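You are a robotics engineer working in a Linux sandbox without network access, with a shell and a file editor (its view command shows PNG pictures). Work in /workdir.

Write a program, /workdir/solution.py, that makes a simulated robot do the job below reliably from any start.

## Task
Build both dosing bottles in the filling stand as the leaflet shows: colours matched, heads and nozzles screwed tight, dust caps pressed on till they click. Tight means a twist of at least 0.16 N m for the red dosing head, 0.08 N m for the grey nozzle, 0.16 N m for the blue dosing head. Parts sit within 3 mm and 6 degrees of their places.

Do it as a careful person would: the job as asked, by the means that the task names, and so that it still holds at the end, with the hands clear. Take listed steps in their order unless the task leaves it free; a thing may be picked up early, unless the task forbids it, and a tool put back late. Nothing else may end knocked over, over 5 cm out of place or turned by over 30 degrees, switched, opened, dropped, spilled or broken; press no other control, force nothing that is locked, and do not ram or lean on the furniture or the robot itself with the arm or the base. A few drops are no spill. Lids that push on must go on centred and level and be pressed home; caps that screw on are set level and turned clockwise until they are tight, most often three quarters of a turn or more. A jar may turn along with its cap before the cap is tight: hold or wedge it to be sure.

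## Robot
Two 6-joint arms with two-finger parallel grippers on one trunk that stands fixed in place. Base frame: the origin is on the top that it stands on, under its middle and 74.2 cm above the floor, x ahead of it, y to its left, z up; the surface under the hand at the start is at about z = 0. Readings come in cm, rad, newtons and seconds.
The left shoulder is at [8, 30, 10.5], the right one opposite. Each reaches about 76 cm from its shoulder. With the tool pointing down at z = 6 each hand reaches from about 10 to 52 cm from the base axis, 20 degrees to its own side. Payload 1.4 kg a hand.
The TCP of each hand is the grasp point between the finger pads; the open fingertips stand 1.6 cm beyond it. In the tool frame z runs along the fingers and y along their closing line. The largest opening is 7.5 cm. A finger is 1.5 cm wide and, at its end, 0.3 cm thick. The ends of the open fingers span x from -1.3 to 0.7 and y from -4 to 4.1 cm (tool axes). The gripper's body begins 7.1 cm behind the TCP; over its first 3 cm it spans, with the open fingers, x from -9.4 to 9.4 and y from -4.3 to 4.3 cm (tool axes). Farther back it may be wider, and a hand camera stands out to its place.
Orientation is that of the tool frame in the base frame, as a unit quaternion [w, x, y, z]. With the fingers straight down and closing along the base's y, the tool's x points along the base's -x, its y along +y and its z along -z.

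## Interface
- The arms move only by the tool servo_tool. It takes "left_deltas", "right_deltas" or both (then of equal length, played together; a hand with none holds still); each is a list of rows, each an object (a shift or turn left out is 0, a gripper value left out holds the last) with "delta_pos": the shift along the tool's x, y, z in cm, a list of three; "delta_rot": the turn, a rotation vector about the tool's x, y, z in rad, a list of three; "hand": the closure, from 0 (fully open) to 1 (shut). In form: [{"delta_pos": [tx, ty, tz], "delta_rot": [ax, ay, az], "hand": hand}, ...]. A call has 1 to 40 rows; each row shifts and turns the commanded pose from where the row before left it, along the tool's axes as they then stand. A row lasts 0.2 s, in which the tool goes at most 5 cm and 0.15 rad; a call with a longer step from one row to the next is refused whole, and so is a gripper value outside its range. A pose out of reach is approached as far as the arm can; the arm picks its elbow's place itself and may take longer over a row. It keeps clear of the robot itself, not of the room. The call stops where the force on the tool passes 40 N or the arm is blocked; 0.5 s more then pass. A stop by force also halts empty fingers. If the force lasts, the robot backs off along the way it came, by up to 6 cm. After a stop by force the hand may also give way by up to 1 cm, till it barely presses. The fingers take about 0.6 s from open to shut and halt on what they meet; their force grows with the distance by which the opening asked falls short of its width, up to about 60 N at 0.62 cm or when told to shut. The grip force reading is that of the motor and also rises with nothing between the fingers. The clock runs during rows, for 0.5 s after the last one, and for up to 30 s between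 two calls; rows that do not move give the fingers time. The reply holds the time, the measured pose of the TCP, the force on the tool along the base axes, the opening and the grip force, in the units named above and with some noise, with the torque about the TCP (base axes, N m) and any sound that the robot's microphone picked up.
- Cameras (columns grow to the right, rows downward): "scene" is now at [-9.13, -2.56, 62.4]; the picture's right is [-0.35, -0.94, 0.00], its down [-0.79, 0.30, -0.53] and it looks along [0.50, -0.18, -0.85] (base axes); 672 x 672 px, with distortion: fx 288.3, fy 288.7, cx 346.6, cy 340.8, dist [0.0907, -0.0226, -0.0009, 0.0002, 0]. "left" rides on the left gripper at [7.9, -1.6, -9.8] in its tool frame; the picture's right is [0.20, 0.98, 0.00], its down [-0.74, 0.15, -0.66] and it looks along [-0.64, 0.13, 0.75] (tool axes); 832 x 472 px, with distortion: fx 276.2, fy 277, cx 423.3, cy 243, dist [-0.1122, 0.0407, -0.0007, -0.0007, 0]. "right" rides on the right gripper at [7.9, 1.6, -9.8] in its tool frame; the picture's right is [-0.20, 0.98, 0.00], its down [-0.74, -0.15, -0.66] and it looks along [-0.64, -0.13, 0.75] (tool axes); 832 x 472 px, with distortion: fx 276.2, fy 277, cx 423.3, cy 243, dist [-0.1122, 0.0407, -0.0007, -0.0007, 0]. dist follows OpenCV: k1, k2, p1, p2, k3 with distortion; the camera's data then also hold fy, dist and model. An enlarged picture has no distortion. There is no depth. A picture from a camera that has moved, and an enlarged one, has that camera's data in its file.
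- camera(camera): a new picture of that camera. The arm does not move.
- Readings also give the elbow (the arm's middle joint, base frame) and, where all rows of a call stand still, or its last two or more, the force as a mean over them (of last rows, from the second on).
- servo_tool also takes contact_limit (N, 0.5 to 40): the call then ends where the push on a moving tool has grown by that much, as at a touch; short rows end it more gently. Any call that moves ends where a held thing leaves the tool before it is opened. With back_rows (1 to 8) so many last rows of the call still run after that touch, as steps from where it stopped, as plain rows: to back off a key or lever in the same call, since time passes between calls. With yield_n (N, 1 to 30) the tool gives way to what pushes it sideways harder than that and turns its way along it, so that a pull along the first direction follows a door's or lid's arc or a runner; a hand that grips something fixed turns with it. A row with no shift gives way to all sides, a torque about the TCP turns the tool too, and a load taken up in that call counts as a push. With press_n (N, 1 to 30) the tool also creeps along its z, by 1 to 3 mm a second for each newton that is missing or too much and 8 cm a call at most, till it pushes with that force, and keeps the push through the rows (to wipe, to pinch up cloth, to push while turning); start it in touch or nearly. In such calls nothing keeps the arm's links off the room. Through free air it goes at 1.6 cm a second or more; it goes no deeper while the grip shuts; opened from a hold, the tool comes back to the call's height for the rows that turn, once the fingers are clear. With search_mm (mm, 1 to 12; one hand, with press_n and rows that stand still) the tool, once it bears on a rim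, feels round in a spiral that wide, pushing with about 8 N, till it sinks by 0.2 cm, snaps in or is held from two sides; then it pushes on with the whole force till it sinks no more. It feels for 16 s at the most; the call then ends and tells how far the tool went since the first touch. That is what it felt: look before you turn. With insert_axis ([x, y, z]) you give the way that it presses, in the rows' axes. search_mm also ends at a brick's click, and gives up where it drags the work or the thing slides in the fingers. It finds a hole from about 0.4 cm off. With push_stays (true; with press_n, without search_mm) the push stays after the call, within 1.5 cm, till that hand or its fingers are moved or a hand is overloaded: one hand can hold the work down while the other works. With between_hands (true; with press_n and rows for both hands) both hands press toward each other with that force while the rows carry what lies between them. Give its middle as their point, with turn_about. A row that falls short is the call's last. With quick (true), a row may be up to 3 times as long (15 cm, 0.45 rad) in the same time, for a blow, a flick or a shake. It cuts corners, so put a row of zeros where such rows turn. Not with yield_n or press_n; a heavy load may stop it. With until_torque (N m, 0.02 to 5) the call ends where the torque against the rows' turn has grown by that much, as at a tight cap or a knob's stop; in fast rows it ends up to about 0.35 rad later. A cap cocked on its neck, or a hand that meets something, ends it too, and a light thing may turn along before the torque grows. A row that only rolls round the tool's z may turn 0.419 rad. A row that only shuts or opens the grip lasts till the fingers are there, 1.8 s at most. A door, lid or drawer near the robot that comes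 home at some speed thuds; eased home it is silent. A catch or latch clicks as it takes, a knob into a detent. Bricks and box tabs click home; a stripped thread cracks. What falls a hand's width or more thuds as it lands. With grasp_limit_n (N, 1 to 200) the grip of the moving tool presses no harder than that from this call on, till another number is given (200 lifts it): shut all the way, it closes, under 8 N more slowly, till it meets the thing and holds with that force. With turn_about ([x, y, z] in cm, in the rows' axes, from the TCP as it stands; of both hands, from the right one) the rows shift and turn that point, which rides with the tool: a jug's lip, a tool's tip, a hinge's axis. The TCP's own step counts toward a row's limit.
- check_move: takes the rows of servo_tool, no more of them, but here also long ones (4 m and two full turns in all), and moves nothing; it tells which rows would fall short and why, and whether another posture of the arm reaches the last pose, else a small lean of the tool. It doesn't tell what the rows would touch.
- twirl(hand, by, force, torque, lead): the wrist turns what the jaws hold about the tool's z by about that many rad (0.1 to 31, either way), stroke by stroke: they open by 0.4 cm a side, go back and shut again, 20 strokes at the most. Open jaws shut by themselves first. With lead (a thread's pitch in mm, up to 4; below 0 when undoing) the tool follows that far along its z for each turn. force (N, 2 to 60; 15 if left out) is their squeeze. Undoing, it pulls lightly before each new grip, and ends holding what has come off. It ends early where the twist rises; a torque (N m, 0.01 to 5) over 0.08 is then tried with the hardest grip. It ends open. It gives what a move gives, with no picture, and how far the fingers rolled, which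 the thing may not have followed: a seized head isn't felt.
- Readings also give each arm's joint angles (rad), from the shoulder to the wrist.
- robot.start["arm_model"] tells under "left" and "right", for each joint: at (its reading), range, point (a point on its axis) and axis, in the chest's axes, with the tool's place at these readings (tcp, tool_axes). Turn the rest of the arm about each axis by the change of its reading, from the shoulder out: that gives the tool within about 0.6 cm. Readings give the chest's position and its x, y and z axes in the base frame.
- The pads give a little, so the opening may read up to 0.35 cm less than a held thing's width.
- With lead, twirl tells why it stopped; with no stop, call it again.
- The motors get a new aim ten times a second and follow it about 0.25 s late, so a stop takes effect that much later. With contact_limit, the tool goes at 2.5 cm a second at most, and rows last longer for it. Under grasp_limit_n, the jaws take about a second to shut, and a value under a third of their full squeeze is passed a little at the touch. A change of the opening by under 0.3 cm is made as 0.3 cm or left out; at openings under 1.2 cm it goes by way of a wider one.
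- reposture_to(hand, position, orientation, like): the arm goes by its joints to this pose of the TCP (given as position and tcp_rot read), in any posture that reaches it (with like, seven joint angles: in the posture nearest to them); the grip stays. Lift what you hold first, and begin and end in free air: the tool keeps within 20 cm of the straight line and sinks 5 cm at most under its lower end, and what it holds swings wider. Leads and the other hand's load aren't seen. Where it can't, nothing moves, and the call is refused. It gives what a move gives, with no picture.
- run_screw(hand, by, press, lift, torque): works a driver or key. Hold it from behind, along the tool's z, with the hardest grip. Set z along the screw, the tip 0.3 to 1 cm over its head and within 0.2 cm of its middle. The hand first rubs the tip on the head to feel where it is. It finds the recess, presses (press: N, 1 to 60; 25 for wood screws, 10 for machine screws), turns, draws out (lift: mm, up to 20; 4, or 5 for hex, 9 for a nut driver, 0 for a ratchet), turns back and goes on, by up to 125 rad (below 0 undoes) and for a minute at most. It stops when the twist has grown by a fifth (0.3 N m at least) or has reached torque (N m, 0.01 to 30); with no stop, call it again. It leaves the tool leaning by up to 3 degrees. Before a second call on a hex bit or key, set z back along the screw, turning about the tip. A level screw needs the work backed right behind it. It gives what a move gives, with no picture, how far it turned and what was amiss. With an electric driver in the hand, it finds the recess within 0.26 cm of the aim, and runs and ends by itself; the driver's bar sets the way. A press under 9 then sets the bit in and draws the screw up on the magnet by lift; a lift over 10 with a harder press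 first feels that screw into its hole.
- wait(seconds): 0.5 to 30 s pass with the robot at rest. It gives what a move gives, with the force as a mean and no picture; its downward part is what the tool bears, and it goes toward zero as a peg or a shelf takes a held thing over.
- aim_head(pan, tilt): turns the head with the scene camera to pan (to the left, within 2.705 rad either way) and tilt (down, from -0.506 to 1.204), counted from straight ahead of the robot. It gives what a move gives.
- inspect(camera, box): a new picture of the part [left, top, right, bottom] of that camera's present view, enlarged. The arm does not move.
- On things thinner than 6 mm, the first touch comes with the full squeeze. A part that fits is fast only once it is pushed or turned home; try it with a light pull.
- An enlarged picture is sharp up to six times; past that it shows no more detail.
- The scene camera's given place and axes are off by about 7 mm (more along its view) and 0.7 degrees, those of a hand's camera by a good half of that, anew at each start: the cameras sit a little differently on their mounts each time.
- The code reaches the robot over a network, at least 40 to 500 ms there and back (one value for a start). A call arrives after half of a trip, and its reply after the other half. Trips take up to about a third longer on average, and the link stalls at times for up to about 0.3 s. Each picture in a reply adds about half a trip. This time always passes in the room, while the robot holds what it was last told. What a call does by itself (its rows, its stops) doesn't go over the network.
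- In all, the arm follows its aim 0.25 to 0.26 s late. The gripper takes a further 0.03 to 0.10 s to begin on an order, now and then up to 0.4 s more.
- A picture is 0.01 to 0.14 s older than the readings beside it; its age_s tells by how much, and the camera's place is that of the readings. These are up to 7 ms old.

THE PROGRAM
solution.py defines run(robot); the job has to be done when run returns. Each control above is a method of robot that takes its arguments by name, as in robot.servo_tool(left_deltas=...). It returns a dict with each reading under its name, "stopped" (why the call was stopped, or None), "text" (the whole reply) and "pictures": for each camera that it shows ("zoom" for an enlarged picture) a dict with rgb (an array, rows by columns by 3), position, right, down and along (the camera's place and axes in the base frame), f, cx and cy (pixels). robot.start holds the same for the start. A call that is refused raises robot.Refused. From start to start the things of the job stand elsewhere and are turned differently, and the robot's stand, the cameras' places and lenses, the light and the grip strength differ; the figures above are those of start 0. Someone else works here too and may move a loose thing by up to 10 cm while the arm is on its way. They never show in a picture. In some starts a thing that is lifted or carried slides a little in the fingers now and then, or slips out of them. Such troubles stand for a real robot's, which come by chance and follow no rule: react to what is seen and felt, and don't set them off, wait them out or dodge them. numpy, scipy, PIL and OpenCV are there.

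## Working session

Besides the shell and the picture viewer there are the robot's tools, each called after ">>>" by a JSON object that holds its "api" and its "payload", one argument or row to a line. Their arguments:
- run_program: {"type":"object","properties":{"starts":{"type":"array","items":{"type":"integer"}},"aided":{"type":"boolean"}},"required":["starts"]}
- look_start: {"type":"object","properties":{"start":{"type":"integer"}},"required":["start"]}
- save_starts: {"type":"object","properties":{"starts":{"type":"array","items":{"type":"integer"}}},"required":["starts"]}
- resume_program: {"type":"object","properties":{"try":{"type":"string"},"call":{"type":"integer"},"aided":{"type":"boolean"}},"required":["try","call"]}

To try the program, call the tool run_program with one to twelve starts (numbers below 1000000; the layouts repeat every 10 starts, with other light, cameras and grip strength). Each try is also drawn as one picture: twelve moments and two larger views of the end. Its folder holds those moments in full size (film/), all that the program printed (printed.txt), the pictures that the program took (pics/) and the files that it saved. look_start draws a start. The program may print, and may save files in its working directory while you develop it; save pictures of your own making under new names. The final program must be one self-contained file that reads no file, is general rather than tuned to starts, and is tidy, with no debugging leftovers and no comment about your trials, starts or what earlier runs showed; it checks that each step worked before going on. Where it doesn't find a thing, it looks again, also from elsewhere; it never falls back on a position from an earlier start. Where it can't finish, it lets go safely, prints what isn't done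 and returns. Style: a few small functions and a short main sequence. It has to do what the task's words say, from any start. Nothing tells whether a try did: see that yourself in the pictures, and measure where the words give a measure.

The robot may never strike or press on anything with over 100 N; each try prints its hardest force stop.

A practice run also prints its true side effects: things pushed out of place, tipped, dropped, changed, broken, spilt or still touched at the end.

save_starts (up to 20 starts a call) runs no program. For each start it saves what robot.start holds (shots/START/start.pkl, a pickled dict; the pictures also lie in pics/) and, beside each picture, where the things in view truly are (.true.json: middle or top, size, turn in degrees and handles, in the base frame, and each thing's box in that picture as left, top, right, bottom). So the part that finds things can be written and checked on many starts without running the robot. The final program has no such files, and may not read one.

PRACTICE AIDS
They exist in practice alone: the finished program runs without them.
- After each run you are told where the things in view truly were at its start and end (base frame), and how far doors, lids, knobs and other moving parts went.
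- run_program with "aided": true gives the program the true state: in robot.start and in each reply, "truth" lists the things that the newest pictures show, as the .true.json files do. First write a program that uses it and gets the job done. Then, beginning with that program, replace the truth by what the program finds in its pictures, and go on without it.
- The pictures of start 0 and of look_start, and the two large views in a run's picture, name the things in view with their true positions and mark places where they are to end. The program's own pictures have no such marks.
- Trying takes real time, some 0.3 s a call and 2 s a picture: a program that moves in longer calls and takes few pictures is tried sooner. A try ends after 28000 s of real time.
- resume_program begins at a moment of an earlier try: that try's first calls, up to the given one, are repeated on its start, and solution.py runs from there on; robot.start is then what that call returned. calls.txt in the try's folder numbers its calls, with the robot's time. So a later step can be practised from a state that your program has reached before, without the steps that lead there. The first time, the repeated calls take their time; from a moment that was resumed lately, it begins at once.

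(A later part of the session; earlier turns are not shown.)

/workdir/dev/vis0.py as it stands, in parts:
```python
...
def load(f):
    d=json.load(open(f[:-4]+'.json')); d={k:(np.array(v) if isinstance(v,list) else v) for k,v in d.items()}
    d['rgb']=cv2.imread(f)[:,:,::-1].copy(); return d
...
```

>>> {"api": "run_program", "payload": {
  "starts": [3],
  "aided": true
}}

```text
start 3: the program ran to its end; ended at 81 s after 58 calls; force stops 0; side effects: none; picture: runs/008_start3/film.png
truly, at the start (base frame, cm): filling stand middle [21.6, -38.4, 1.4], turned -122.0 degrees; iron oxide bottle middle [21.0, -2.6, 5.0], turned -84.0 degrees; pin guide middle [15.6, -15.2, 1.5], turned -84.0 degrees; dosing pin middle [21.8, -8.6, 3.0], turned -84.0 degrees; hanger collar middle [14.5, -3.3, 0.8], turned -84.0 degrees; cobalt oxide bottle middle [19.0, -75.0, 5.0], turned -103.0 degrees; pin guide middle [15.2, -61.8, 1.5], turned -103.0 degrees; dosing pin middle [20.5, -69.2, 3.0], turned -103.0 degrees; hanger collar middle [12.6, -73.5, 0.8], turned -103.0 degrees; red dosing head middle [22.8, -20.6, 3.1], turned 96.0 degrees; grey nozzle middle [16.2, -21.2, 1.7], turned 96.0 degrees; red dust cap middle [15.0, -9.3, 2.5], turned 96.0 degrees; blue dosing head middle [23.0, -57.4, 3.1], turned 77.0 degrees; grey nozzle middle [16.5, -55.9, 1.7], turned 77.0 degrees; blue dust cap middle [13.9, -67.7, 2.5], turned 77.0 degrees; dosing bottle leaflet middle [44.6, -28.7, 13.3], turned -90.0 degrees
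truly, at the end (base frame, cm): filling stand middle [21.6, -38.4, 1.4], turned -122.0 degrees; iron oxide bottle middle [29.6, -51.9, 2.0], turned 90.0 degrees; pin guide middle [15.6, -15.2, 1.5], turned -84.0 degrees; dosing pin middle [21.8, -8.6, 3.0], turned -84.0 degrees; hanger collar middle [14.5, -3.3, 0.8], turned -84.0 degrees; cobalt oxide bottle middle [19.0, -75.0, 5.0], turned -103.0 degrees; pin guide middle [15.2, -61.8, 1.5], turned -103.0 degrees; dosing pin middle [20.5, -69.2, 3.0], turned -103.0 degrees; hanger collar middle [12.6, -73.5, 0.8], turned -103.0 degrees; red dosing head middle [22.8, -20.6, 3.1], turned 96.0 degrees; grey nozzle middle [16.2, -21.2, 1.7], turned 96.0 degrees; red dust cap middle [15.0, -9.3, 2.5], turned 96.0 degrees; blue dosing head middle [23.0, -57.4, 3.1], turned 77.0 degrees; grey nozzle middle [16.5, -55.9, 1.7], turned 77.0 degrees; blue dust cap middle [13.9, -67.7, 2.5], turned 77.0 degrees; towel middle [32.5, 18.2, 1.7], its own corners [[28.6, 10.9, 0.1], [24.9, 20.5, 0.1], [29.6, 32.8, 0.1], [45.9, 15.1, 0.1]], 34% lying open
03, 0.04, -0.03] w 3.89 25.2 lag [ 0.006 -0.018 -0.044  0.057  0.013  0.012]
  34.5 settled 4 [ 24.232 -33.635   9.199] err [-0.296 -0.002  0.799] [ 0.1  0.7 -0.1] F [-0.8 -0.4  0. ] M [-0.04, 0.02, 0.0] w 3.89 25.1 lag [ 0.006 -0.017 -0.043  0.056  0.014  0.011]
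       T stand [21.6, -38.4, 1.4] yaw -122.0 tilt 0 [0.0, 2.8]
       T bottle [24.3, -33.7, 8.0] yaw -157.0 tilt 1 [3.3, 12.6]
  38.1 down [ 25.16  -33.646   7.997] err [ 0.633 -0.013  2.297] [-0.6 -2.2  0.1] F [-0.2 -0.2 15.1] M [0.07, 0.19, 0.02] w 3.92 27.0 lag [-0.003 -0.046 -0.083  0.074  0.016 -0.008]
       T stand [21.6, -38.4, 1.4] yaw -122.0 tilt 0 [0.0, 2.8]
       T bottle [25.3, -33.8, 7.0] yaw -157.0 tilt 15 [1.8, 12.2]
       T stand [21.6, -38.4, 1.4] yaw -122.0 tilt 0 [0.0, 2.8]
       T stand [21.6, -38.4, 1.4] yaw -122.0 tilt 0 [0.0, 2.8]
       T guide [15.6, -15.2, 1.5] yaw -84.0 tilt 0 [0.4, 2.6]
  50.8 at part [ 15.415 -15.179   4.984] err [-0.208  0.038  1.634] [-0.2  0.5  0.3] F [-0.3 -0.1  0.4] M [-0.05, -0.03, -0.01] w 3.24 0.0 lag [ 0.012 -0.031 -0.07   0.093 -0.018  0.013]
  55.9 settled 4 [ 15.417 -15.199   4.935] err [-0.206  0.018  1.585] [-0.2  0.5  0.2] F [-0.9  0.   1.1] M [-0.05, 0.02, -0.03] w 3.24 0.1 lag [ 0.011 -0.031 -0.078  0.097 -0.02   0.014]
  59.1 gripped [ 15.405 -15.239   4.933] err [-0.218 -0.022  1.583] [-0.3  0.5  0.2] F [0.2 0.1 0.9] M [-0.01, 0.0, 0.0] w 0.0 39.2 lag [ 0.012 -0.032 -0.077  0.098 -0.018  0.013]
  62.4 lifted [ 15.725 -14.966  14.898]  F [-0.4  0.4 -1.4] M [0.01, 0.01, 0.01] w 0.0 39.2 lag [-0.021 -0.003 -0.054  0.045 -0.032 -0.021]
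       T guide [15.6, -15.2, 1.5] yaw -84.0 tilt 0 [0.4, 2.6]
  68.6 over [ 24.48  -33.35   14.793] err [-0.048  0.283  1.293] [1.1 1.5 0.5] F [ 1.1 -0.2  1. ] M [0.06, 0.04, 0.01] w 0.0 38.8 lag [-0.006  0.042 -0.085  0.084 -0.027 -0.016]
  73.7 settled 4 [ 24.429 -33.341  14.866] err [-0.099  0.292  1.366] [1.1 1.2 0.4] F [ 0.6 -1.1  0.8] M [0.0, -0.02, 0.04] w 0.0 39.0 lag [-0.007  0.036 -0.067  0.065 -0.027 -0.015]
       T stand [21.6, -38.4, 1.4] yaw -122.0 tilt 0 [0.0, 2.8]
  77.1 down [ 24.429 -33.434  13.066] err [-0.099  0.199  1.266] [ 1.1  1.2 -0.2] F [1.7 0.2 1.1] M [0.0, 0.01, 0.0] w 0.0 39.1 lag [ 0.005  0.033 -0.077  0.081 -0.026 -0.009]
       T stand [21.6, -38.4, 1.4] yaw -122.0 tilt 0 [0.0, 2.8]
       T stand [21.6, -38.4, 1.4] yaw -122.0 tilt 0 [0.0, 2.8]
       T stand [21.6, -38.4, 1.4] yaw -122.0 tilt 0 [0.0, 2.8]
       T stand [21.6, -38.4, 1.4] yaw -122.0 tilt 0 [0.0, 2.8]
```

```bash
cd /workdir; ls . dev tmp runs; cat dev/lib0.py
```

```text
.:
__pycache__
dev
pics
runs
shots
solution.py
start0
tmp

dev:
ba.py
e1.py
e2.py
e3.py
e4.py
lib0.py
lib1.py
mk.sh
prof0.py
vis0.py

runs:
002_start0
003_start3
004_start3
005_start1
006_start13
006_start3
007_start3
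008_start3

tmp:
a.png
b.png
ba1.pkl
ba1.py
ba2.py
ba3.pkl
ba3.py
ba4.pkl
ba4.py
em.py
em2.py
fing.py
kin.py
mont.py
t.py
import numpy as np, pickle, cv2
from scipy.spatial.transform import Rotation as Rot
np.set_printoptions(precision=3, suppress=True, linewidth=200)
UP=np.array([0,0,1.])
def rot(v): return Rot.from_rotvec(v).as_matrix()
def rvec(R): return Rot.from_matrix(R).as_rotvec()
def unit(v): return v/np.linalg.norm(v)
def wrap(a): return (a+np.pi)%(2*np.pi)-np.pi
def tool(yaw=0,lean=0): return rot([0,0,yaw])@rot([0,np.pi-lean,0])
def quat(R):
    q=Rot.from_matrix(R).as_quat(); return [float(q[3]),*map(float,q[:3])]
L1,L2,A2,L3,SH=26.405,25.225,np.arctan2(6.005,24.5),7.41,2.0
WT=np.array([-4.39,0,-16.63])
LO=np.array([-2.583,-1.536,0.035,-1.536,-1.536,-2.059]); HI=np.array([2.583,2.059,3.054,1.536,1.536,2.059])
def fk(q,y0):
    R=rot([0,0,q[0]]); p=np.array([6,y0,10.5])+R@[SH,0,0]
    R=R@rot([0,q[1],0]); p=p+R@[0,0,L1]
    R=R@rot([0,q[2]-np.pi/2,0]); p=p+R@[L2*np.cos(A2),0,L2*np.sin(A2)]
    R=R@rot([0,q[3]-np.pi/2,0]); p=p+R@[0,0,-L3]
    R=R@rot([-q[4],0,0])@rot([0,0,-q[5]])@np.diag([-1.,1,-1])
    return p-R@WT,R
def ik(p,R,y0):
    w=p+R@WT-[6,y0,10.5]; q1=np.arctan2(w[1],w[0]); B=rot([0,0,-q1]); w=B@w; z=B@R[:,2]
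    pitch=np.arctan2(-z[0],-z[2]); q5=-np.arcsin(z[1])
    j=w+L3*np.array([np.sin(pitch),0,np.cos(pitch)])-[SH,0,0]; d=np.hypot(j[0],j[2])
    c=(L1**2+L2**2-d*d)/(2*L1*L2)
    if abs(c)>1: return None
    q2=np.arctan2(j[0],j[2])-np.arccos((L1**2+d*d-L2**2)/(2*L1*d)); q3=np.pi-np.arccos(c)+A2
    q4=pitch-q2-q3+np.pi
    M=(rot([0,pitch,0])@rot([-q5,0,0])).T@B@R@np.diag([-1.,1,-1])
    return np.array([q1,q2,q3,q4,q5,-np.arctan2(M[1,0],M[0,0])])
def margin(q): return -1 if q is None else min((q-LO).min(),(HI-q).min())
class Arm:
    def __init__(s,robot,side):
        s.robot,s.side=robot,side; s.y0=30 if side=='left' else -30
        s.read(robot.start); s.cp,s.cR=s.p.copy(),s.R.copy()
    def read(s,r):
        s.r=r; g=lambda k:r[s.side+'_'+k]
        s.p=np.array(g('position')); q=g('tcp_rot'); s.R=Rot.from_quat([*q[1:],q[0]]).as_matrix()
        s.opening=g('opening'); s.force=np.array(g('force')); s.q=ik(s.p,s.R,s.y0); return r
    def rows(s,poses,hand=None):
        out=[]
        for p,R in poses:
            row={'delta_pos':(s.cR.T@(p-s.cp)).tolist(),'delta_rot':rvec(s.cR.T@R).tolist()}
            if hand is not None: row['hand']=float(hand)
            out.append(row); s.cp,s.cR=np.array(p,float),R
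        return out
    def play(s,poses,hand=None,**kw):
        poses=[k for a,b in zip([(s.cp,s.cR)]+poses,poses) for k in s.line(*b,4.8,.145,a)]
        for i in range(0,len(poses),40):
            r=s.read(s.robot.servo_tool(**{s.side+'_deltas':s.rows(poses[i:i+40],hand)},**kw))
            if r['stopped']: print('STOPPED',r['stopped']); break
        return r
    def line(s,p,R,step=2.5,turn=0.12,frm=None):
        p0,R0=frm or (s.cp,s.cR); p=np.array(p,float); v=rvec(R@R0.T)
        n=int(max(np.linalg.norm(p-p0)/step,np.linalg.norm(v)/turn))+1
        return [(p0+(p-p0)*k/n,rot(v*k/n)@R0) for k in range(1,n+1)]
    def go(s,p,R=None,hand=None,step=2.5,rest=2,**kw):
        L=s.line(p,s.cR if R is None else R,step); return s.play(L+[L[-1]]*rest,hand,**kw)
    def goq(s,q,hand=None,rest=2,step=.07):
        q0=ik(s.cp,s.cR,s.y0); n=int(max(np.abs(q-q0).max(),np.linalg.norm(rvec(fk(q,s.y0)[1]@s.cR.T))*.7)/step)+1
        L=[fk(q0+(q-q0)*k/n,s.y0) for k in range(1,n+1)]; return s.play(L+[L[-1]]*rest,hand)
    def absolute(s,p,R):
        r=s.read(s.robot.reposture_to(hand=s.side,position=list(map(float,p)),orientation=quat(R))); s.cp,s.cR=np.array(p,float),R; return r
    def radial(s,p): return np.arctan2(p[1]-s.y0,p[0]-6)
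    def pic(s): return s.robot.camera(camera=s.side)['pictures'][s.side]
def project(pic,P):
    P=np.atleast_2d(P)-pic['position']; x,y,z=P@pic['right'],P@pic['down'],P@pic['along']; x,y=x/z,y/z
    if 'dist' in pic:
        k1,k2,p1,p2,k3=pic['dist']; r2=x*x+y*y; g=1+k1*r2+k2*r2**2+k3*r2**3
        x,y=x*g+2*p1*x*y+p2*(r2+2*x*x),y*g+p1*(r2+2*y*y)+2*p2*x*y
    return np.c_[pic['cx']+pic['f']*x,pic['cy']+pic.get('fy',pic['f'])*y]
def zoom(robot,cam,pic,P,half):
    u,v=project(pic,P)[0]; H,W=pic['rgb'].shape[:2]; hw=half*W/H
    u=np.clip(u,hw,W-hw); v=np.clip(v,half,H-half)
    return robot.inspect(camera=cam,box=[int(u-hw),int(v-half),int(u+hw),int(v+half)])['pictures']['zoom']
def truth(r,name,near=None):
    c=[t for t in r['truth'] if t['name']==name]
    if near is not None: c.sort(key=lambda t:np.linalg.norm(np.array(t['centre'][:2])-near[:2]))
    return c[0] if c else None
```

```bash
cd /workdir; cat dev/lib1.py; cat dev/e4.py; cat dev/mk.sh; cat runs/008_start3/printed.txt | cut -c1-220 | head -150
```

```text
TH3=np.array([-0.0043,0.0108,-0.0001,-0.0332,-0.0246,0.02,-0.208,0.0314,-0.1885,0.0028,-0.0054,0.0183,-0.7157,-0.3276,-0.2429,-0.0026,-0.0141,-0.0007,0.0032,0.0004,0.0006,0.0008,0.0022,0.0011]); TIP3=np.array([.288,.075,-.157])
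MID=np.array([0,0,.007,-.003,0,0]); DEAD=np.array([.008,.014,.021,.015,.012,.012])
def jac(q,y0):
    p,R=fk(q,y0); J=[]
    for e in np.eye(6):
        p1,R1=fk(q+1e-5*e,y0); J.append(np.r_[p1-p,rvec(R1@R.T)]/1e-5)
    return np.array(J).T
class Cal(Arm):
    x=TH3; tip=TIP3
    def true(s,q,sg=0):
        x=s.x; p,R=fk(q+x[:6]+x[18:24]*sg,s.y0); p=p+R@x[6:9]; R=R@rot(x[9:12]); p=p+R@s.tip; B=rot(x[15:18]); o=np.array([6,s.y0,0]); return B@(p-o)+o+x[12:15],B@R
    def solve(s,p,R):
        x=s.x; B=rot(x[15:18]); o=np.array([6,s.y0,0]); p=B.T@(p-o-x[12:15])+o; R=B.T@R; p=p-R@s.tip; R=R@rot(-x[9:12]); q=ik(p-R@x[6:9],R,s.y0)
        return None if q is None else q-x[:6]
    @property
    def c(s): return ik(s.cp,s.cR,s.y0)
    def now(s): return s.true(s.q,np.clip((s.q-s.c-MID)/DEAD*1.3,-1,1))
    def send(s,cs,hand=None,**kw):
        cs=[np.clip(c,LO+.002,HI-.002) for c in cs]; r=s.play([fk(c,s.y0) for c in cs],hand,**kw)
        for k in r:
            if k.startswith(('sound','heard')) or not (k.startswith(('left','right','chest','head','truth','pictures')) or k in('t','text','stopped')): print('   !!',k,r[k])
        return r
    def glide(s,qs,hand=None,rest=2,extra=0,**kw):
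        prev=s.q; cs=[]; sg=np.zeros(6)
        for q in qs:
            d=q-prev; mv=np.abs(d)>.001; sg=np.where(mv,np.sign(d),sg); prev=np.where(mv,q,prev); cs.append(q-MID+(DEAD+s.x[18:24])*sg+extra)
        return s.send(cs+[cs[-1]]*rest,hand,**kw)
    def straight(s,p,R,step=1.5,**kw):
        L=s.line(p,R,step,.1,s.now()); qs=[s.solve(*k) for k in L]; assert min(map(margin,qs))>-.01,('limit',p,qs[-1]); return s.glide(qs,**kw)
    def swing(s,p,R,**kw):
        q=s.solve(p,R); assert margin(q)>-.01,('limit',p,q); n=int(max(np.abs(q-s.q).max(),np.linalg.norm(rvec(R@s.now()[1].T))*.8)/.08)+2
        return s.glide([s.q+(q-s.q)*k/n for k in range(1,n+1)],**kw)
    def settle(s,p,R,tol=.05,n=5):
        for i in range(n):
            e=p-s.now()[0]
            if np.hypot(*e[:2])<tol and abs(e[2])<.12: break
            J=jac(s.q,s.y0); js=[3,4] if abs(e[2])<.12 else [2,3,4]; dq=np.zeros(6); dq[js]=np.linalg.solve(J[:len(js),js],e[:len(js)])
            c=s.c; mv=np.abs(dq)>.0008; c[mv]=(s.q+dq-MID+DEAD*.9*np.sign(dq))[mv]; s.send([c]*2)
        s.tell('settled %d'%i,p,R)
    def tell(s,tag,p=None,R=None):
        p1,R1=s.now(); print('%6.1f'%s.r['t'],tag,p1,'' if p is None else 'err %s %s'%(p1-p,np.degrees(rvec(R1@R.T)).round(1)),'F',s.force,'M',s.r[s.side+'_moment'],'w',s.opening,s.r[s.side+'_finger_force'],'lag',s.q-s.c)
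        LOG.append((s.q,s.c,s.force,s.r[s.side+'_moment'],s.r.get(s.side+'_mean force'))); pickle.dump(LOG,open('log.pkl','wb'))
    def grip(s,w,n=4,**kw): return s.send([s.c]*n,1-w/7.5,**kw)
LOG=[]
SHORT={'iron oxide bottle':'bottle','cobalt oxide bottle':'bottle','pin guide':'guide','dosing pin':'pin','hanger collar':'collar','red dosing head':'head','blue dosing head':'head','grey nozzle':'nozzle','red dust cap':'cap','blue dust cap':'cap','filling stand':'stand'}
def snap(robot,a,P=None,half=70):
    if P is None: r=robot.inspect(camera=a.side,box=[270,150,570,320])
    else:
        u,v=project(a.base_pic,P)[0]; r=robot.inspect(camera=a.side,box=[int(u-half*1.76),int(v-half),int(u+half*1.76),int(v+half)])
    for t in r.get('truth',[]):
        if t['name'] in SHORT and np.hypot(*(np.array(t['centre'][:2])-(a.now()[0][:2] if P is None else P[:2])))<(3 if t['name']!='filling stand' else 8): print('       T',SHORT[t['name']],t['centre'],'yaw',t.get('yaw'),'tilt',t.get('tilt'),t.get('foot_top_z'))
def pick(robot,a,xy,z,w,force,lean=.18,yaw=None,up=13):
    R=tool(a.radial(xy) if yaw is None else yaw,lean); p=np.array([*xy,z])
    a.swing(np.array([*xy,13.]),R,hand=1-min(7.5,w+2)/7.5); a.straight(p+[0,0,2.5],R); snap(robot,a); a.straight(p,R,.6); a.tell('at part',p,R); a.settle(p,R,.08)
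    a.grip(0,7,grasp_limit_n=force); a.tell('gripped',p,R); a.straight(p+[0,0,2.5],R,.6); a.straight(np.array([*xy,up]),R); a.tell('lifted'); snap(robot,a)
def put(robot,a,xy,z0,z1,up,lean=.18,yaw=None):
    R=tool(a.radial(xy) if yaw is None else yaw,lean); p=np.array([*xy,z0])
    a.swing(np.array([*xy,up]),R); a.straight(p,R,.6); a.tell('over',p,R); a.settle(p,R); snap(robot,a)
    p=np.array([*xy,z1]); a.straight(p,R,.3); a.tell('down',p,R); snap(robot,a); return p,R
RED=np.array([21.577,-38.369])+rot([0,0,-2.128])[:2,:2]@[-5.58,0]
def run(robot):
    a=Cal(robot,'right'); b=Arm(robot,'left')
    a.absolute(np.array([26,-26,15.]),tool(0,0.1))
    b.absolute(np.array([32,10,14.]),tool(-np.pi/2-.15,.8)); b.base_pic=b.pic(); side=lambda z=11:snap(robot,b_,np.array([*RED,z]),40)
    class B: side='left'; base_pic=b.base_pic
    b_=B()
    pick(robot,a,(21.006,-2.637),5.5,4,25)
    p,R=put(robot,a,RED,8.4,5.7,13); a.grip(6); a.straight(p+[0,0,8],R); snap(robot,a); side(7)
    pick(robot,a,(15.623,-15.217),3.35,1.35,20)
    p,R=put(robot,a,RED,13.5,11.8,15); side(); a.grip(3); a.straight(p+[0,0,3],R); snap(robot,a); side()
#!/bin/sh
cd /workdir; cat "$@" > solution.py; python3 -m py_compile solution.py
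       T bottle [21.0, -2.6, 5.0] yaw -84.0 tilt 0 [0.4, 9.6]
  10.1 at part [20.845 -2.627  6.825] err [-0.161  0.01   1.325] [ 0.3 -0.2  0. ] F [0.3 0.7 1.2] M [-0.03, 0.04, -0.02] w 6.01 0.0 lag [ 0.012 -0.034 -0.044  0.056 -0.011  0.003]
  15.2 settled 4 [20.862 -2.791  6.274] err [-0.144 -0.154  0.774] [ 0.1 -0.2 -0.1] F [-0.1 -0.1  0.5] M [-0.05, 0.03, -0.01] w 6.01 0.1 lag [ 0.01  -0.032 -0.043  0.057 -0.014  0.003]
  18.3 gripped [20.981 -2.77   6.202] err [-0.025 -0.133  0.702] [-0.  -0.4 -0.3] F [-1.1  1.3  4.3] M [-0.04, 0.04, 0.05] w 3.89 25.1 lag [ 0.009 -0.028 -0.044  0.055 -0.009  0.005]
  21.7 lifted [20.877 -2.628 13.892]  F [ 0.8  0.1 -2.8] M [0.02, -0.02, 0.02] w 3.89 24.9 lag [ 0.012  0.024 -0.018  0.029  0.013  0.013]
       T bottle [21.0, -2.6, 12.6] yaw -84.0 tilt 1 [8.0, 17.3]
  29.4 over [ 24.261 -33.65    9.24 ] err [-0.267 -0.017  0.84 ] [ 0.1  0.6 -0.2] F [ 0.6  1.2 -0.5] M [-0.03, 0.04, -0.03] w 3.89 25.2 lag [ 0.006 -0.018 -0.044  0.057  0.013  0.012]
  34.5 settled 4 [ 24.232 -33.635   9.199] err [-0.296 -0.002  0.799] [ 0.1  0.7 -0.1] F [-0.8 -0.4  0. ] M [-0.04, 0.02, 0.0] w 3.89 25.1 lag [ 0.006 -0.017 -0.043  0.056  0.014  0.011]
       T stand [21.6, -38.4, 1.4] yaw -122.0 tilt 0 [0.0, 2.8]
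       T bottle [24.3, -33.7, 8.0] yaw -157.0 tilt 1 [3.3, 12.6]
  38.1 down [ 25.16  -33.646   7.997] err [ 0.633 -0.013  2.297] [-0.6 -2.2  0.1] F [-0.2 -0.2 15.1] M [0.07, 0.19, 0.02] w 3.92 27.0 lag [-0.003 -0.046 -0.083  0.074  0.016 -0.008]
       T stand [21.6, -38.4, 1.4] yaw -122.0 tilt 0 [0.0, 2.8]
       T bottle [25.3, -33.8, 7.0] yaw -157.0 tilt 15 [1.8, 12.2]
       T stand [21.6, -38.4, 1.4] yaw -122.0 tilt 0 [0.0, 2.8]
       T stand [21.6, -38.4, 1.4] yaw -122.0 tilt 0 [0.0, 2.8]
       T guide [15.6, -15.2, 1.5] yaw -84.0 tilt 0 [0.4, 2.6]
  50.8 at part [ 15.415 -15.179   4.984] err [-0.208  0.038  1.634] [-0.2  0.5  0.3] F [-0.3 -0.1  0.4] M [-0.05, -0.03, -0.01] w 3.24 0.0 lag [ 0.012 -0.031 -0.07   0.093 -0.018  0.013]
  55.9 settled 4 [ 15.417 -15.199   4.935] err [-0.206  0.018  1.585] [-0.2  0.5  0.2] F [-0.9  0.   1.1] M [-0.05, 0.02, -0.03] w 3.24 0.1 lag [ 0.011 -0.031 -0.078  0.097 -0.02   0.014]
  59.1 gripped [ 15.405 -15.239   4.933] err [-0.218 -0.022  1.583] [-0.3  0.5  0.2] F [0.2 0.1 0.9] M [-0.01, 0.0, 0.0] w 0.0 39.2 lag [ 0.012 -0.032 -0.077  0.098 -0.018  0.013]
  62.4 lifted [ 15.725 -14.966  14.898]  F [-0.4  0.4 -1.4] M [0.01, 0.01, 0.01] w 0.0 39.2 lag [-0.021 -0.003 -0.054  0.045 -0.032 -0.021]
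       T guide [15.6, -15.2, 1.5] yaw -84.0 tilt 0 [0.4, 2.6]
  68.6 over [ 24.48  -33.35   14.793] err [-0.048  0.283  1.293] [1.1 1.5 0.5] F [ 1.1 -0.2  1. ] M [0.06, 0.04, 0.01] w 0.0 38.8 lag [-0.006  0.042 -0.085  0.084 -0.027 -0.016]
  73.7 settled 4 [ 24.429 -33.341  14.866] err [-0.099  0.292  1.366] [1.1 1.2 0.4] F [ 0.6 -1.1  0.8] M [0.0, -0.02, 0.04] w 0.0 39.0 lag [-0.007  0.036 -0.067  0.065 -0.027 -0.015]
       T stand [21.6, -38.4, 1.4] yaw -122.0 tilt 0 [0.0, 2.8]
  77.1 down [ 24.429 -33.434  13.066] err [-0.099  0.199  1.266] [ 1.1  1.2 -0.2] F [1.7 0.2 1.1] M [0.0, 0.01, 0.0] w 0.0 39.1 lag [ 0.005  0.033 -0.077  0.081 -0.026 -0.009]
       T stand [21.6, -38.4, 1.4] yaw -122.0 tilt 0 [0.0, 2.8]
       T stand [21.6, -38.4, 1.4] yaw -122.0 tilt 0 [0.0, 2.8]
       T stand [21.6, -38.4, 1.4] yaw -122.0 tilt 0 [0.0, 2.8]
       T stand [21.6, -38.4, 1.4] yaw -122.0 tilt 0 [0.0, 2.8]
```

```bash
cd /workdir; ls runs/008_start3; cut -c1-400 runs/008_start3/calls.txt | head -40; python3 - <<'E'
import pickle,numpy as np
np.set_printoptions(precision=3,suppress=True,linewidth=200)
L=pickle.load(open('runs/008_start3/log.pkl','rb'))
for q,c,f,m,mf in L: print(q,c,q-c)
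E
```

```text
calls.txt
film
film.png
log.pkl
pics
printed.txt
solution.py
1 1.0 s reposture_to
2 2.2 s reposture_to
3 2.4 s camera
4 6.1 s servo_tool
5 7.5 s servo_tool
6 7.6 s inspect
7 10.1 s servo_tool
8 11.1 s servo_tool
9 12.2 s servo_tool
10 13.2 s servo_tool
11 14.2 s servo_tool
12 15.2 s servo_tool
13 18.3 s servo_tool
14 20.1 s servo_tool
15 21.7 s servo_tool
16 21.8 s inspect
17 26.3 s servo_tool
18 29.4 s servo_tool
19 30.4 s servo_tool
20 31.4 s servo_tool
21 32.4 s servo_tool
22 33.5 s servo_tool
23 34.5 s servo_tool
24 34.6 s inspect
25 38.1 s servo_tool
26 38.2 s inspect
27 39.9 s servo_tool
28 41.9 s servo_tool
29 42.0 s inspect
30 42.2 s inspect
31 46.5 s servo_tool
32 48.8 s servo_tool
33 48.9 s inspect
34 50.8 s servo_tool
35 51.8 s servo_tool
36 52.8 s servo_tool
37 53.8 s servo_tool
38 54.9 s servo_tool
39 55.9 s servo_tool
40 59.1 s servo_tool
[ 1.05   0.196  1.818  0.975  0.008 -0.058] [ 1.038  0.229  1.862  0.919  0.018 -0.061] [ 0.012 -0.034 -0.044  0.056 -0.011  0.003]
[ 1.047  0.198  1.838  0.956  0.008 -0.058] [ 1.038  0.229  1.881  0.899  0.022 -0.061] [ 0.01  -0.032 -0.043  0.057 -0.014  0.003]
[ 1.046  0.201  1.836  0.954  0.013 -0.056] [ 1.038  0.229  1.881  0.899  0.022 -0.061] [ 0.009 -0.028 -0.044  0.055 -0.009  0.005]
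[ 1.046  0.193  1.539  1.273  0.003 -0.064] [ 1.035  0.169  1.557  1.244 -0.011 -0.077] [ 0.012  0.024 -0.018  0.029  0.013  0.013]
[-0.176 -0.271  2.18   1.105  0.024 -0.021] [-0.182 -0.253  2.224  1.048  0.011 -0.034] [ 0.006 -0.018 -0.044  0.057  0.013  0.012]
[-0.175 -0.27   2.181  1.105  0.024 -0.022] [-0.182 -0.253  2.224  1.049  0.01  -0.034] [ 0.006 -0.017 -0.043  0.056  0.014  0.011]
[-0.162 -0.278  2.235  1.007  0.027 -0.016] [-0.159 -0.232  2.318  0.934  0.011 -0.007] [-0.003 -0.046 -0.083  0.074  0.016 -0.008]
[ 0.961 -0.297  2.363  0.938 -0.001 -0.074] [ 0.949 -0.266  2.433  0.845  0.017 -0.087] [ 0.012 -0.031 -0.07   0.093 -0.018  0.013]
[ 0.961 -0.297  2.366  0.936 -0.001 -0.073] [ 0.949 -0.266  2.443  0.838  0.019 -0.087] [ 0.011 -0.031 -0.078  0.097 -0.02   0.014]
[ 0.962 -0.298  2.366  0.937  0.001 -0.074] [ 0.949 -0.266  2.443  0.838  0.019 -0.087] [ 0.012 -0.032 -0.077  0.098 -0.018  0.013]
[ 0.945 -0.321  1.983  1.327 -0.016 -0.088] [ 0.965 -0.318  2.037  1.281  0.016 -0.067] [-0.021 -0.003 -0.054  0.045 -0.032 -0.021]
[-0.165 -0.245  1.941  1.336  0.012 -0.024] [-0.159 -0.287  2.025  1.252  0.039 -0.007] [-0.006  0.042 -0.085  0.084 -0.027 -0.016]
[-0.166 -0.25   1.942  1.337  0.011 -0.022] [-0.159 -0.287  2.008  1.272  0.039 -0.007] [-0.007  0.036 -0.067  0.065 -0.027 -0.015]
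[-0.176 -0.256  2.017  1.266  0.013 -0.017] [-0.182 -0.29   2.095  1.186  0.039 -0.007] [ 0.005  0.033 -0.077  0.081 -0.026 -0.009]
```

```bash
cd /workdir; cat dev/e3.py; cat dev/e2.py | head -60; cut -c1-200 runs/006_start3/printed.txt | head -60
```

```text
def run(robot):
    a=Arm(robot,'right'); rng=np.random.default_rng(1); log=[]
    a.absolute(np.array([26,-26,15.]),tool(0,0.1))
    n=0
    while n<48:
        az=-1.25+2.4*(n%24)/23 if n<24 else 1.15-2.4*(n%24)/23
        az+=rng.normal()*.08
        rad=rng.uniform(14,24 if abs(az)<.7 else 40); p=np.array([6+rad*np.cos(az),-30+rad*np.sin(az),rng.uniform(13,19) if abs(az)>.6 else rng.uniform(8,19)])
        if p[0]>27 or p[0]<13: continue
        lean=rng.uniform(0,.45) if p[2]>12.5 else rng.uniform(0,.15); roll=rng.uniform(-1.3,1.3) if rng.random()<.6 else 0
        R=tool(az,lean)@rot([rng.normal()*.1,0,roll]); q=ik(p,R,-30)
        if margin(q)<.04: continue
        q0=ik(a.cp,a.cR,-30)
        if min(fk(q0+(q-q0)*t,-30)[0][2] for t in (.25,.5,.75))<min(12.5,p[2],a.cp[2])-.3: continue
        n+=1; r=a.goq(q,rest=4); pic=a.pic(); pic.pop('rgb')
        log.append(dict(q=a.q,qc=q,p=a.p,R=a.R,pic=pic,force=a.force,joints=r['right_joint angles']))
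        print(n,q,a.q-q,a.R.T@(pic['position']-a.p))
    pickle.dump(log,open('e3.pkl','wb'))
def run(robot):
    a=Arm(robot,'right'); b=Arm(robot,'left')
    a.absolute(np.array([40,-38,12.]),tool(-.3,0.1)); b.absolute(np.array([32,22,15.]),tool(-.3,0.1))
    for h in (0,.33,.66,1):
        a.go(a.cp,hand=h,rest=5); b.go(b.cp,hand=h,rest=5); print(h,a.opening,b.opening)
        for s in (a,b):
            s.pic(); robot.inspect(camera=s.side,box=[260,160,580,340])
    a.go(a.cp,hand=0,rest=5); b.go(b.cp,hand=0,rest=5)
    # right hand in the middle, left camera looks at it from the side
    a.goq(ik(np.array([28,-8,16.]),tool(0,.1),-30))
    R=tool(-np.pi/2+.1,.85); p=np.array([27,4,17.]); print(ik(p,R,30))
    b.goq(ik(np.array([27,12,20.]),R,30)); b.go(p,R)
    for h in (0,1):
        a.go(a.cp,hand=h,rest=5)
        pic=b.pic(); zoom(robot,'left',pic,a.p+[0,0,3],110)
    print(a.p,a.R,b.p,b.R)
1 [-1.223  0.214  1.547  0.96  -0.054 -0.2  ] [ 0.005 -0.019  0.02   0.022  0.016  0.011] [ 7.873  1.612 -9.781]
2 [-1.038 -0.116  1.909  1.013  0.004 -0.385] [-0.006  0.016 -0.014 -0.015 -0.011  0.01 ] [ 7.886  1.619 -9.768]
3 [-0.983 -0.079  1.84   1.2    0.018 -0.523] [-0.009 -0.016  0.023 -0.014 -0.013  0.013] [ 7.896  1.596 -9.756]
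4 [-0.971 -0.225  1.784  1.151 -0.023 -0.011] [-0.005  0.015  0.021  0.018  0.013 -0.012] [ 7.879  1.599 -9.777]
5 [-0.975 -0.358  1.851  1.415 -0.063  0.215] [ 0.006  0.005 -0.008 -0.022  0.013 -0.012] [ 7.912  1.618 -9.775]
6 [-0.392 -0.134  2.111  1.083  0.023 -0.965] [-0.005 -0.012 -0.007  0.008 -0.011  0.013] [ 7.855  1.638 -9.792]
7 [-0.813 -0.463  2.036  1.258  0.045  0.725] [ 0.002  0.008  0.025 -0.016 -0.009 -0.015] [ 7.866  1.628 -9.759]
8 [-0.592 -0.151  2.027  1.272 -0.098 -0.071] [-0.011 -0.01   0.023 -0.016  0.013  0.009] [ 7.891  1.648 -9.805]
9 [-0.642 -0.305  2.163  1.212 -0.176 -0.14 ] [ 0.011  0.016 -0.015  0.013  0.02   0.015] [ 7.879  1.629 -9.787]
10 [ 0.022 -0.416  1.962  1.389  0.138 -0.933] [-0.008  0.008  0.027 -0.018 -0.016  0.013] [ 7.864  1.628 -9.8  ]
11 [-0.166 -0.31   1.918  1.446  0.095  0.076] [ 0.012 -0.012  0.029 -0.019  0.013 -0.008] [ 7.882  1.631 -9.805]
12 [ 0.028 -0.317  2.1    1.317  0.091  0.076] [-0.01  -0.003 -0.007  0.011  0.011 -0.016] [ 7.852  1.645 -9.793]
13 [-0.061 -0.408  2.203  1.284 -0.002  0.263] [ 0.008  0.003 -0.011  0.014  0.014 -0.015] [ 7.88   1.625 -9.751]
14 [ 0.053 -0.454  2.17   1.04   0.09   0.056] [-0.009  0.009  0.023  0.017 -0.012  0.009] [ 7.857  1.662 -9.785]
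15 [ 0.381 -0.281  2.143  1.147 -0.055 -0.561] [-0.01  -0.013  0.026 -0.015  0.014  0.003] [ 7.87   1.67  -9.765]
16 [ 0.394 -0.096  1.784  1.394  0.051 -0.139] [-0.007 -0.015  0.028 -0.019 -0.013 -0.01 ] [ 7.879  1.657 -9.776]
17 [ 0.588 -0.364  1.948  1.285  0.331  0.112] [-0.003  0.007 -0.013  0.016 -0.018 -0.005] [ 7.883  1.641 -9.755]
18 [ 0.444 -0.304  2.129  1.275  0.053  0.2  ] [ 0.012 -0.013 -0.011  0.011  0.016 -0.007] [ 7.873  1.626 -9.799]
19 [ 0.523 -0.264  1.89   1.254 -0.114 -0.07 ] [-0.003 -0.008  0.023  0.011  0.019  0.018] [ 7.896  1.633 -9.755]
20 [ 0.775 -0.333  1.953  1.429  0.055  0.057] [-0.004  0.011 -0.01  -0.021 -0.008 -0.005] [ 7.884  1.632 -9.774]
21 [ 1.02  -0.238  1.908  1.368  0.017  0.012] [-0.008 -0.015  0.028  0.012  0.014  0.012] [ 7.88   1.678 -9.751]
22 [ 0.689 -0.504  2.141  1.1   -0.077  1.055] [ 0.013  0.012 -0.017  0.017  0.02  -0.012] [ 7.869  1.607 -9.807]
23 [ 1.065  0.115  1.577  1.363 -0.121 -1.198] [-0.006 -0.021  0.032 -0.02   0.014  0.012] [ 7.862  1.676 -9.774]
24 [ 1.042 -0.28   1.864  1.366 -0.02   0.882] [ 0.001  0.009 -0.011 -0.017 -0.01  -0.011] [ 7.88   1.632 -9.775]
25 [ 1.041  0.311  1.387  1.064 -0.091 -0.032] [ 0.01  -0.017  0.023  0.018  0.014  0.014] [ 7.861  1.635 -9.776]
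26 [ 0.966 -0.256  1.881  1.352 -0.121 -0.082] [ 0.01   0.011 -0.008 -0.023  0.015  0.016] [ 7.857  1.625 -9.795]
27 [ 1.086  0.293  1.31   1.41  -0.003 -0.001] [-0.009 -0.015  0.028 -0.019 -0.013 -0.007] [ 7.871  1.645 -9.805]
28 [ 0.691  0.157  1.497  1.46  -0.117  0.334] [ 0.008  0.02  -0.004 -0.018  0.017 -0.012] [ 7.895  1.637 -9.758]
29 [ 0.575 -0.209  1.951  1.167 -0.059  0.446] [ 0.009  0.015 -0.008  0.009 -0.013 -0.012] [ 7.885  1.615 -9.781]
30 [ 0.578 -0.393  2.066  1.39  -0.077 -0.166] [ 0.003  0.011 -0.014 -0.015  0.008  0.015] [ 7.905  1.619 -9.792]
31 [ 0.574 -0.377  2.018  1.122  0.034  0.02 ] [ 0.005 -0.006  0.031  0.014 -0.013 -0.012] [ 7.866  1.599 -9.786]
32 [ 0.451 -0.308  2.215  1.143  0.033 -0.469] [ 0.008 -0.005 -0.012 -0.006 -0.006  0.012] [ 7.894  1.649 -9.781]
33 [ 0.319 -0.632  2.241  1.226  0.063 -0.176] [ 0.002 -0.002 -0.009 -0.02  -0.015 -0.02 ] [ 7.877  1.617 -9.775]
34 [ 0.195 -0.453  2.156  1.233  0.053  0.043] [ 0.005 -0.005  0.024 -0.015 -0.004 -0.019] [ 7.921  1.649 -9.782]
35 [-0.051 -0.335  2.105  1.323 -0.057 -0.048] [ 0.002 -0.011  0.029 -0.018  0.013  0.003] [ 7.923  1.647 -9.767]
36 [ 0.095 -0.316  2.069  1.376 -0.182 -0.157] [-0.009 -0.009  0.032 -0.022  0.016  0.007] [ 7.892  1.643 -9.765]
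37 [-0.031 -0.17   1.843  1.456 -0.111 -1.041] [ 0.008 -0.011  0.026 -0.018 -0.013  0.013] [ 7.873  1.654 -9.759]
38 [-0.072 -0.33   2.206  1.259  0.18   0.276] [ 0.007  0.017 -0.017  0.014 -0.014 -0.014] [ 7.898  1.619 -9.762]
39 [-0.392 -0.269  1.796  1.413 -0.082 -0.055] [ 0.007 -0.014  0.03  -0.019  0.016  0.01 ] [ 7.887  1.604 -9.798]
40 [-0.63  -0.315  1.999  1.338 -0.052  0.938] [ 0.013  0.013 -0.012  0.012 -0.006 -0.008] [ 7.852  1.632 -9.781]
41 [-0.671 -0.446  2.324  1.232 -0.011  0.991] [ 0.017  0.01  -0.013  0.012 -0.007 -0.002] [ 7.841  1.621 -9.787]
42 [-0.752 -0.051  1.674  1.473 -0.138 -0.087] [ 0.008 -0.016  0.027 -0.019  0.019  0.014] [ 7.909  1.63  -9.775]
43 [-0.768 -0.192  1.923  1.308 -0.12  -0.033] [ 0.009  0.014 -0.011  0.009  0.003 -0.009] [ 7.876  1.608 -9.77 ]
44 [-0.78  -0.216  1.796  1.437  0.008  0.006] [ 0.011  0.011  0.027 -0.018 -0.01  -0.011] [ 7.892  1.609 -9.79 ]
45 [-0.931 -0.303  1.931  1.351  0.096  0.069] [ 0.015  0.013 -0.01   0.009 -0.01  -0.008] [ 7.895  1.628 -9.787]
46 [-0.98   0.145  1.64   0.985  0.067  0.026] [ 0.01  -0.014  0.021  0.011  0.014  0.004] [ 7.872  1.636 -9.814]
47 [-1.123 -0.001  1.716  1.119  0.069 -0.304] [ 0.01   0.024 -0.017 -0.019  0.013  0.012] [ 7.873  1.583 -9.803]
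48 [-1.241  0.103  1.628  0.991  0.123  0.047] [ 0.009 -0.02   0.026  0.011 -0.013 -0.012] [ 7.871  1.633 -9.753]
```

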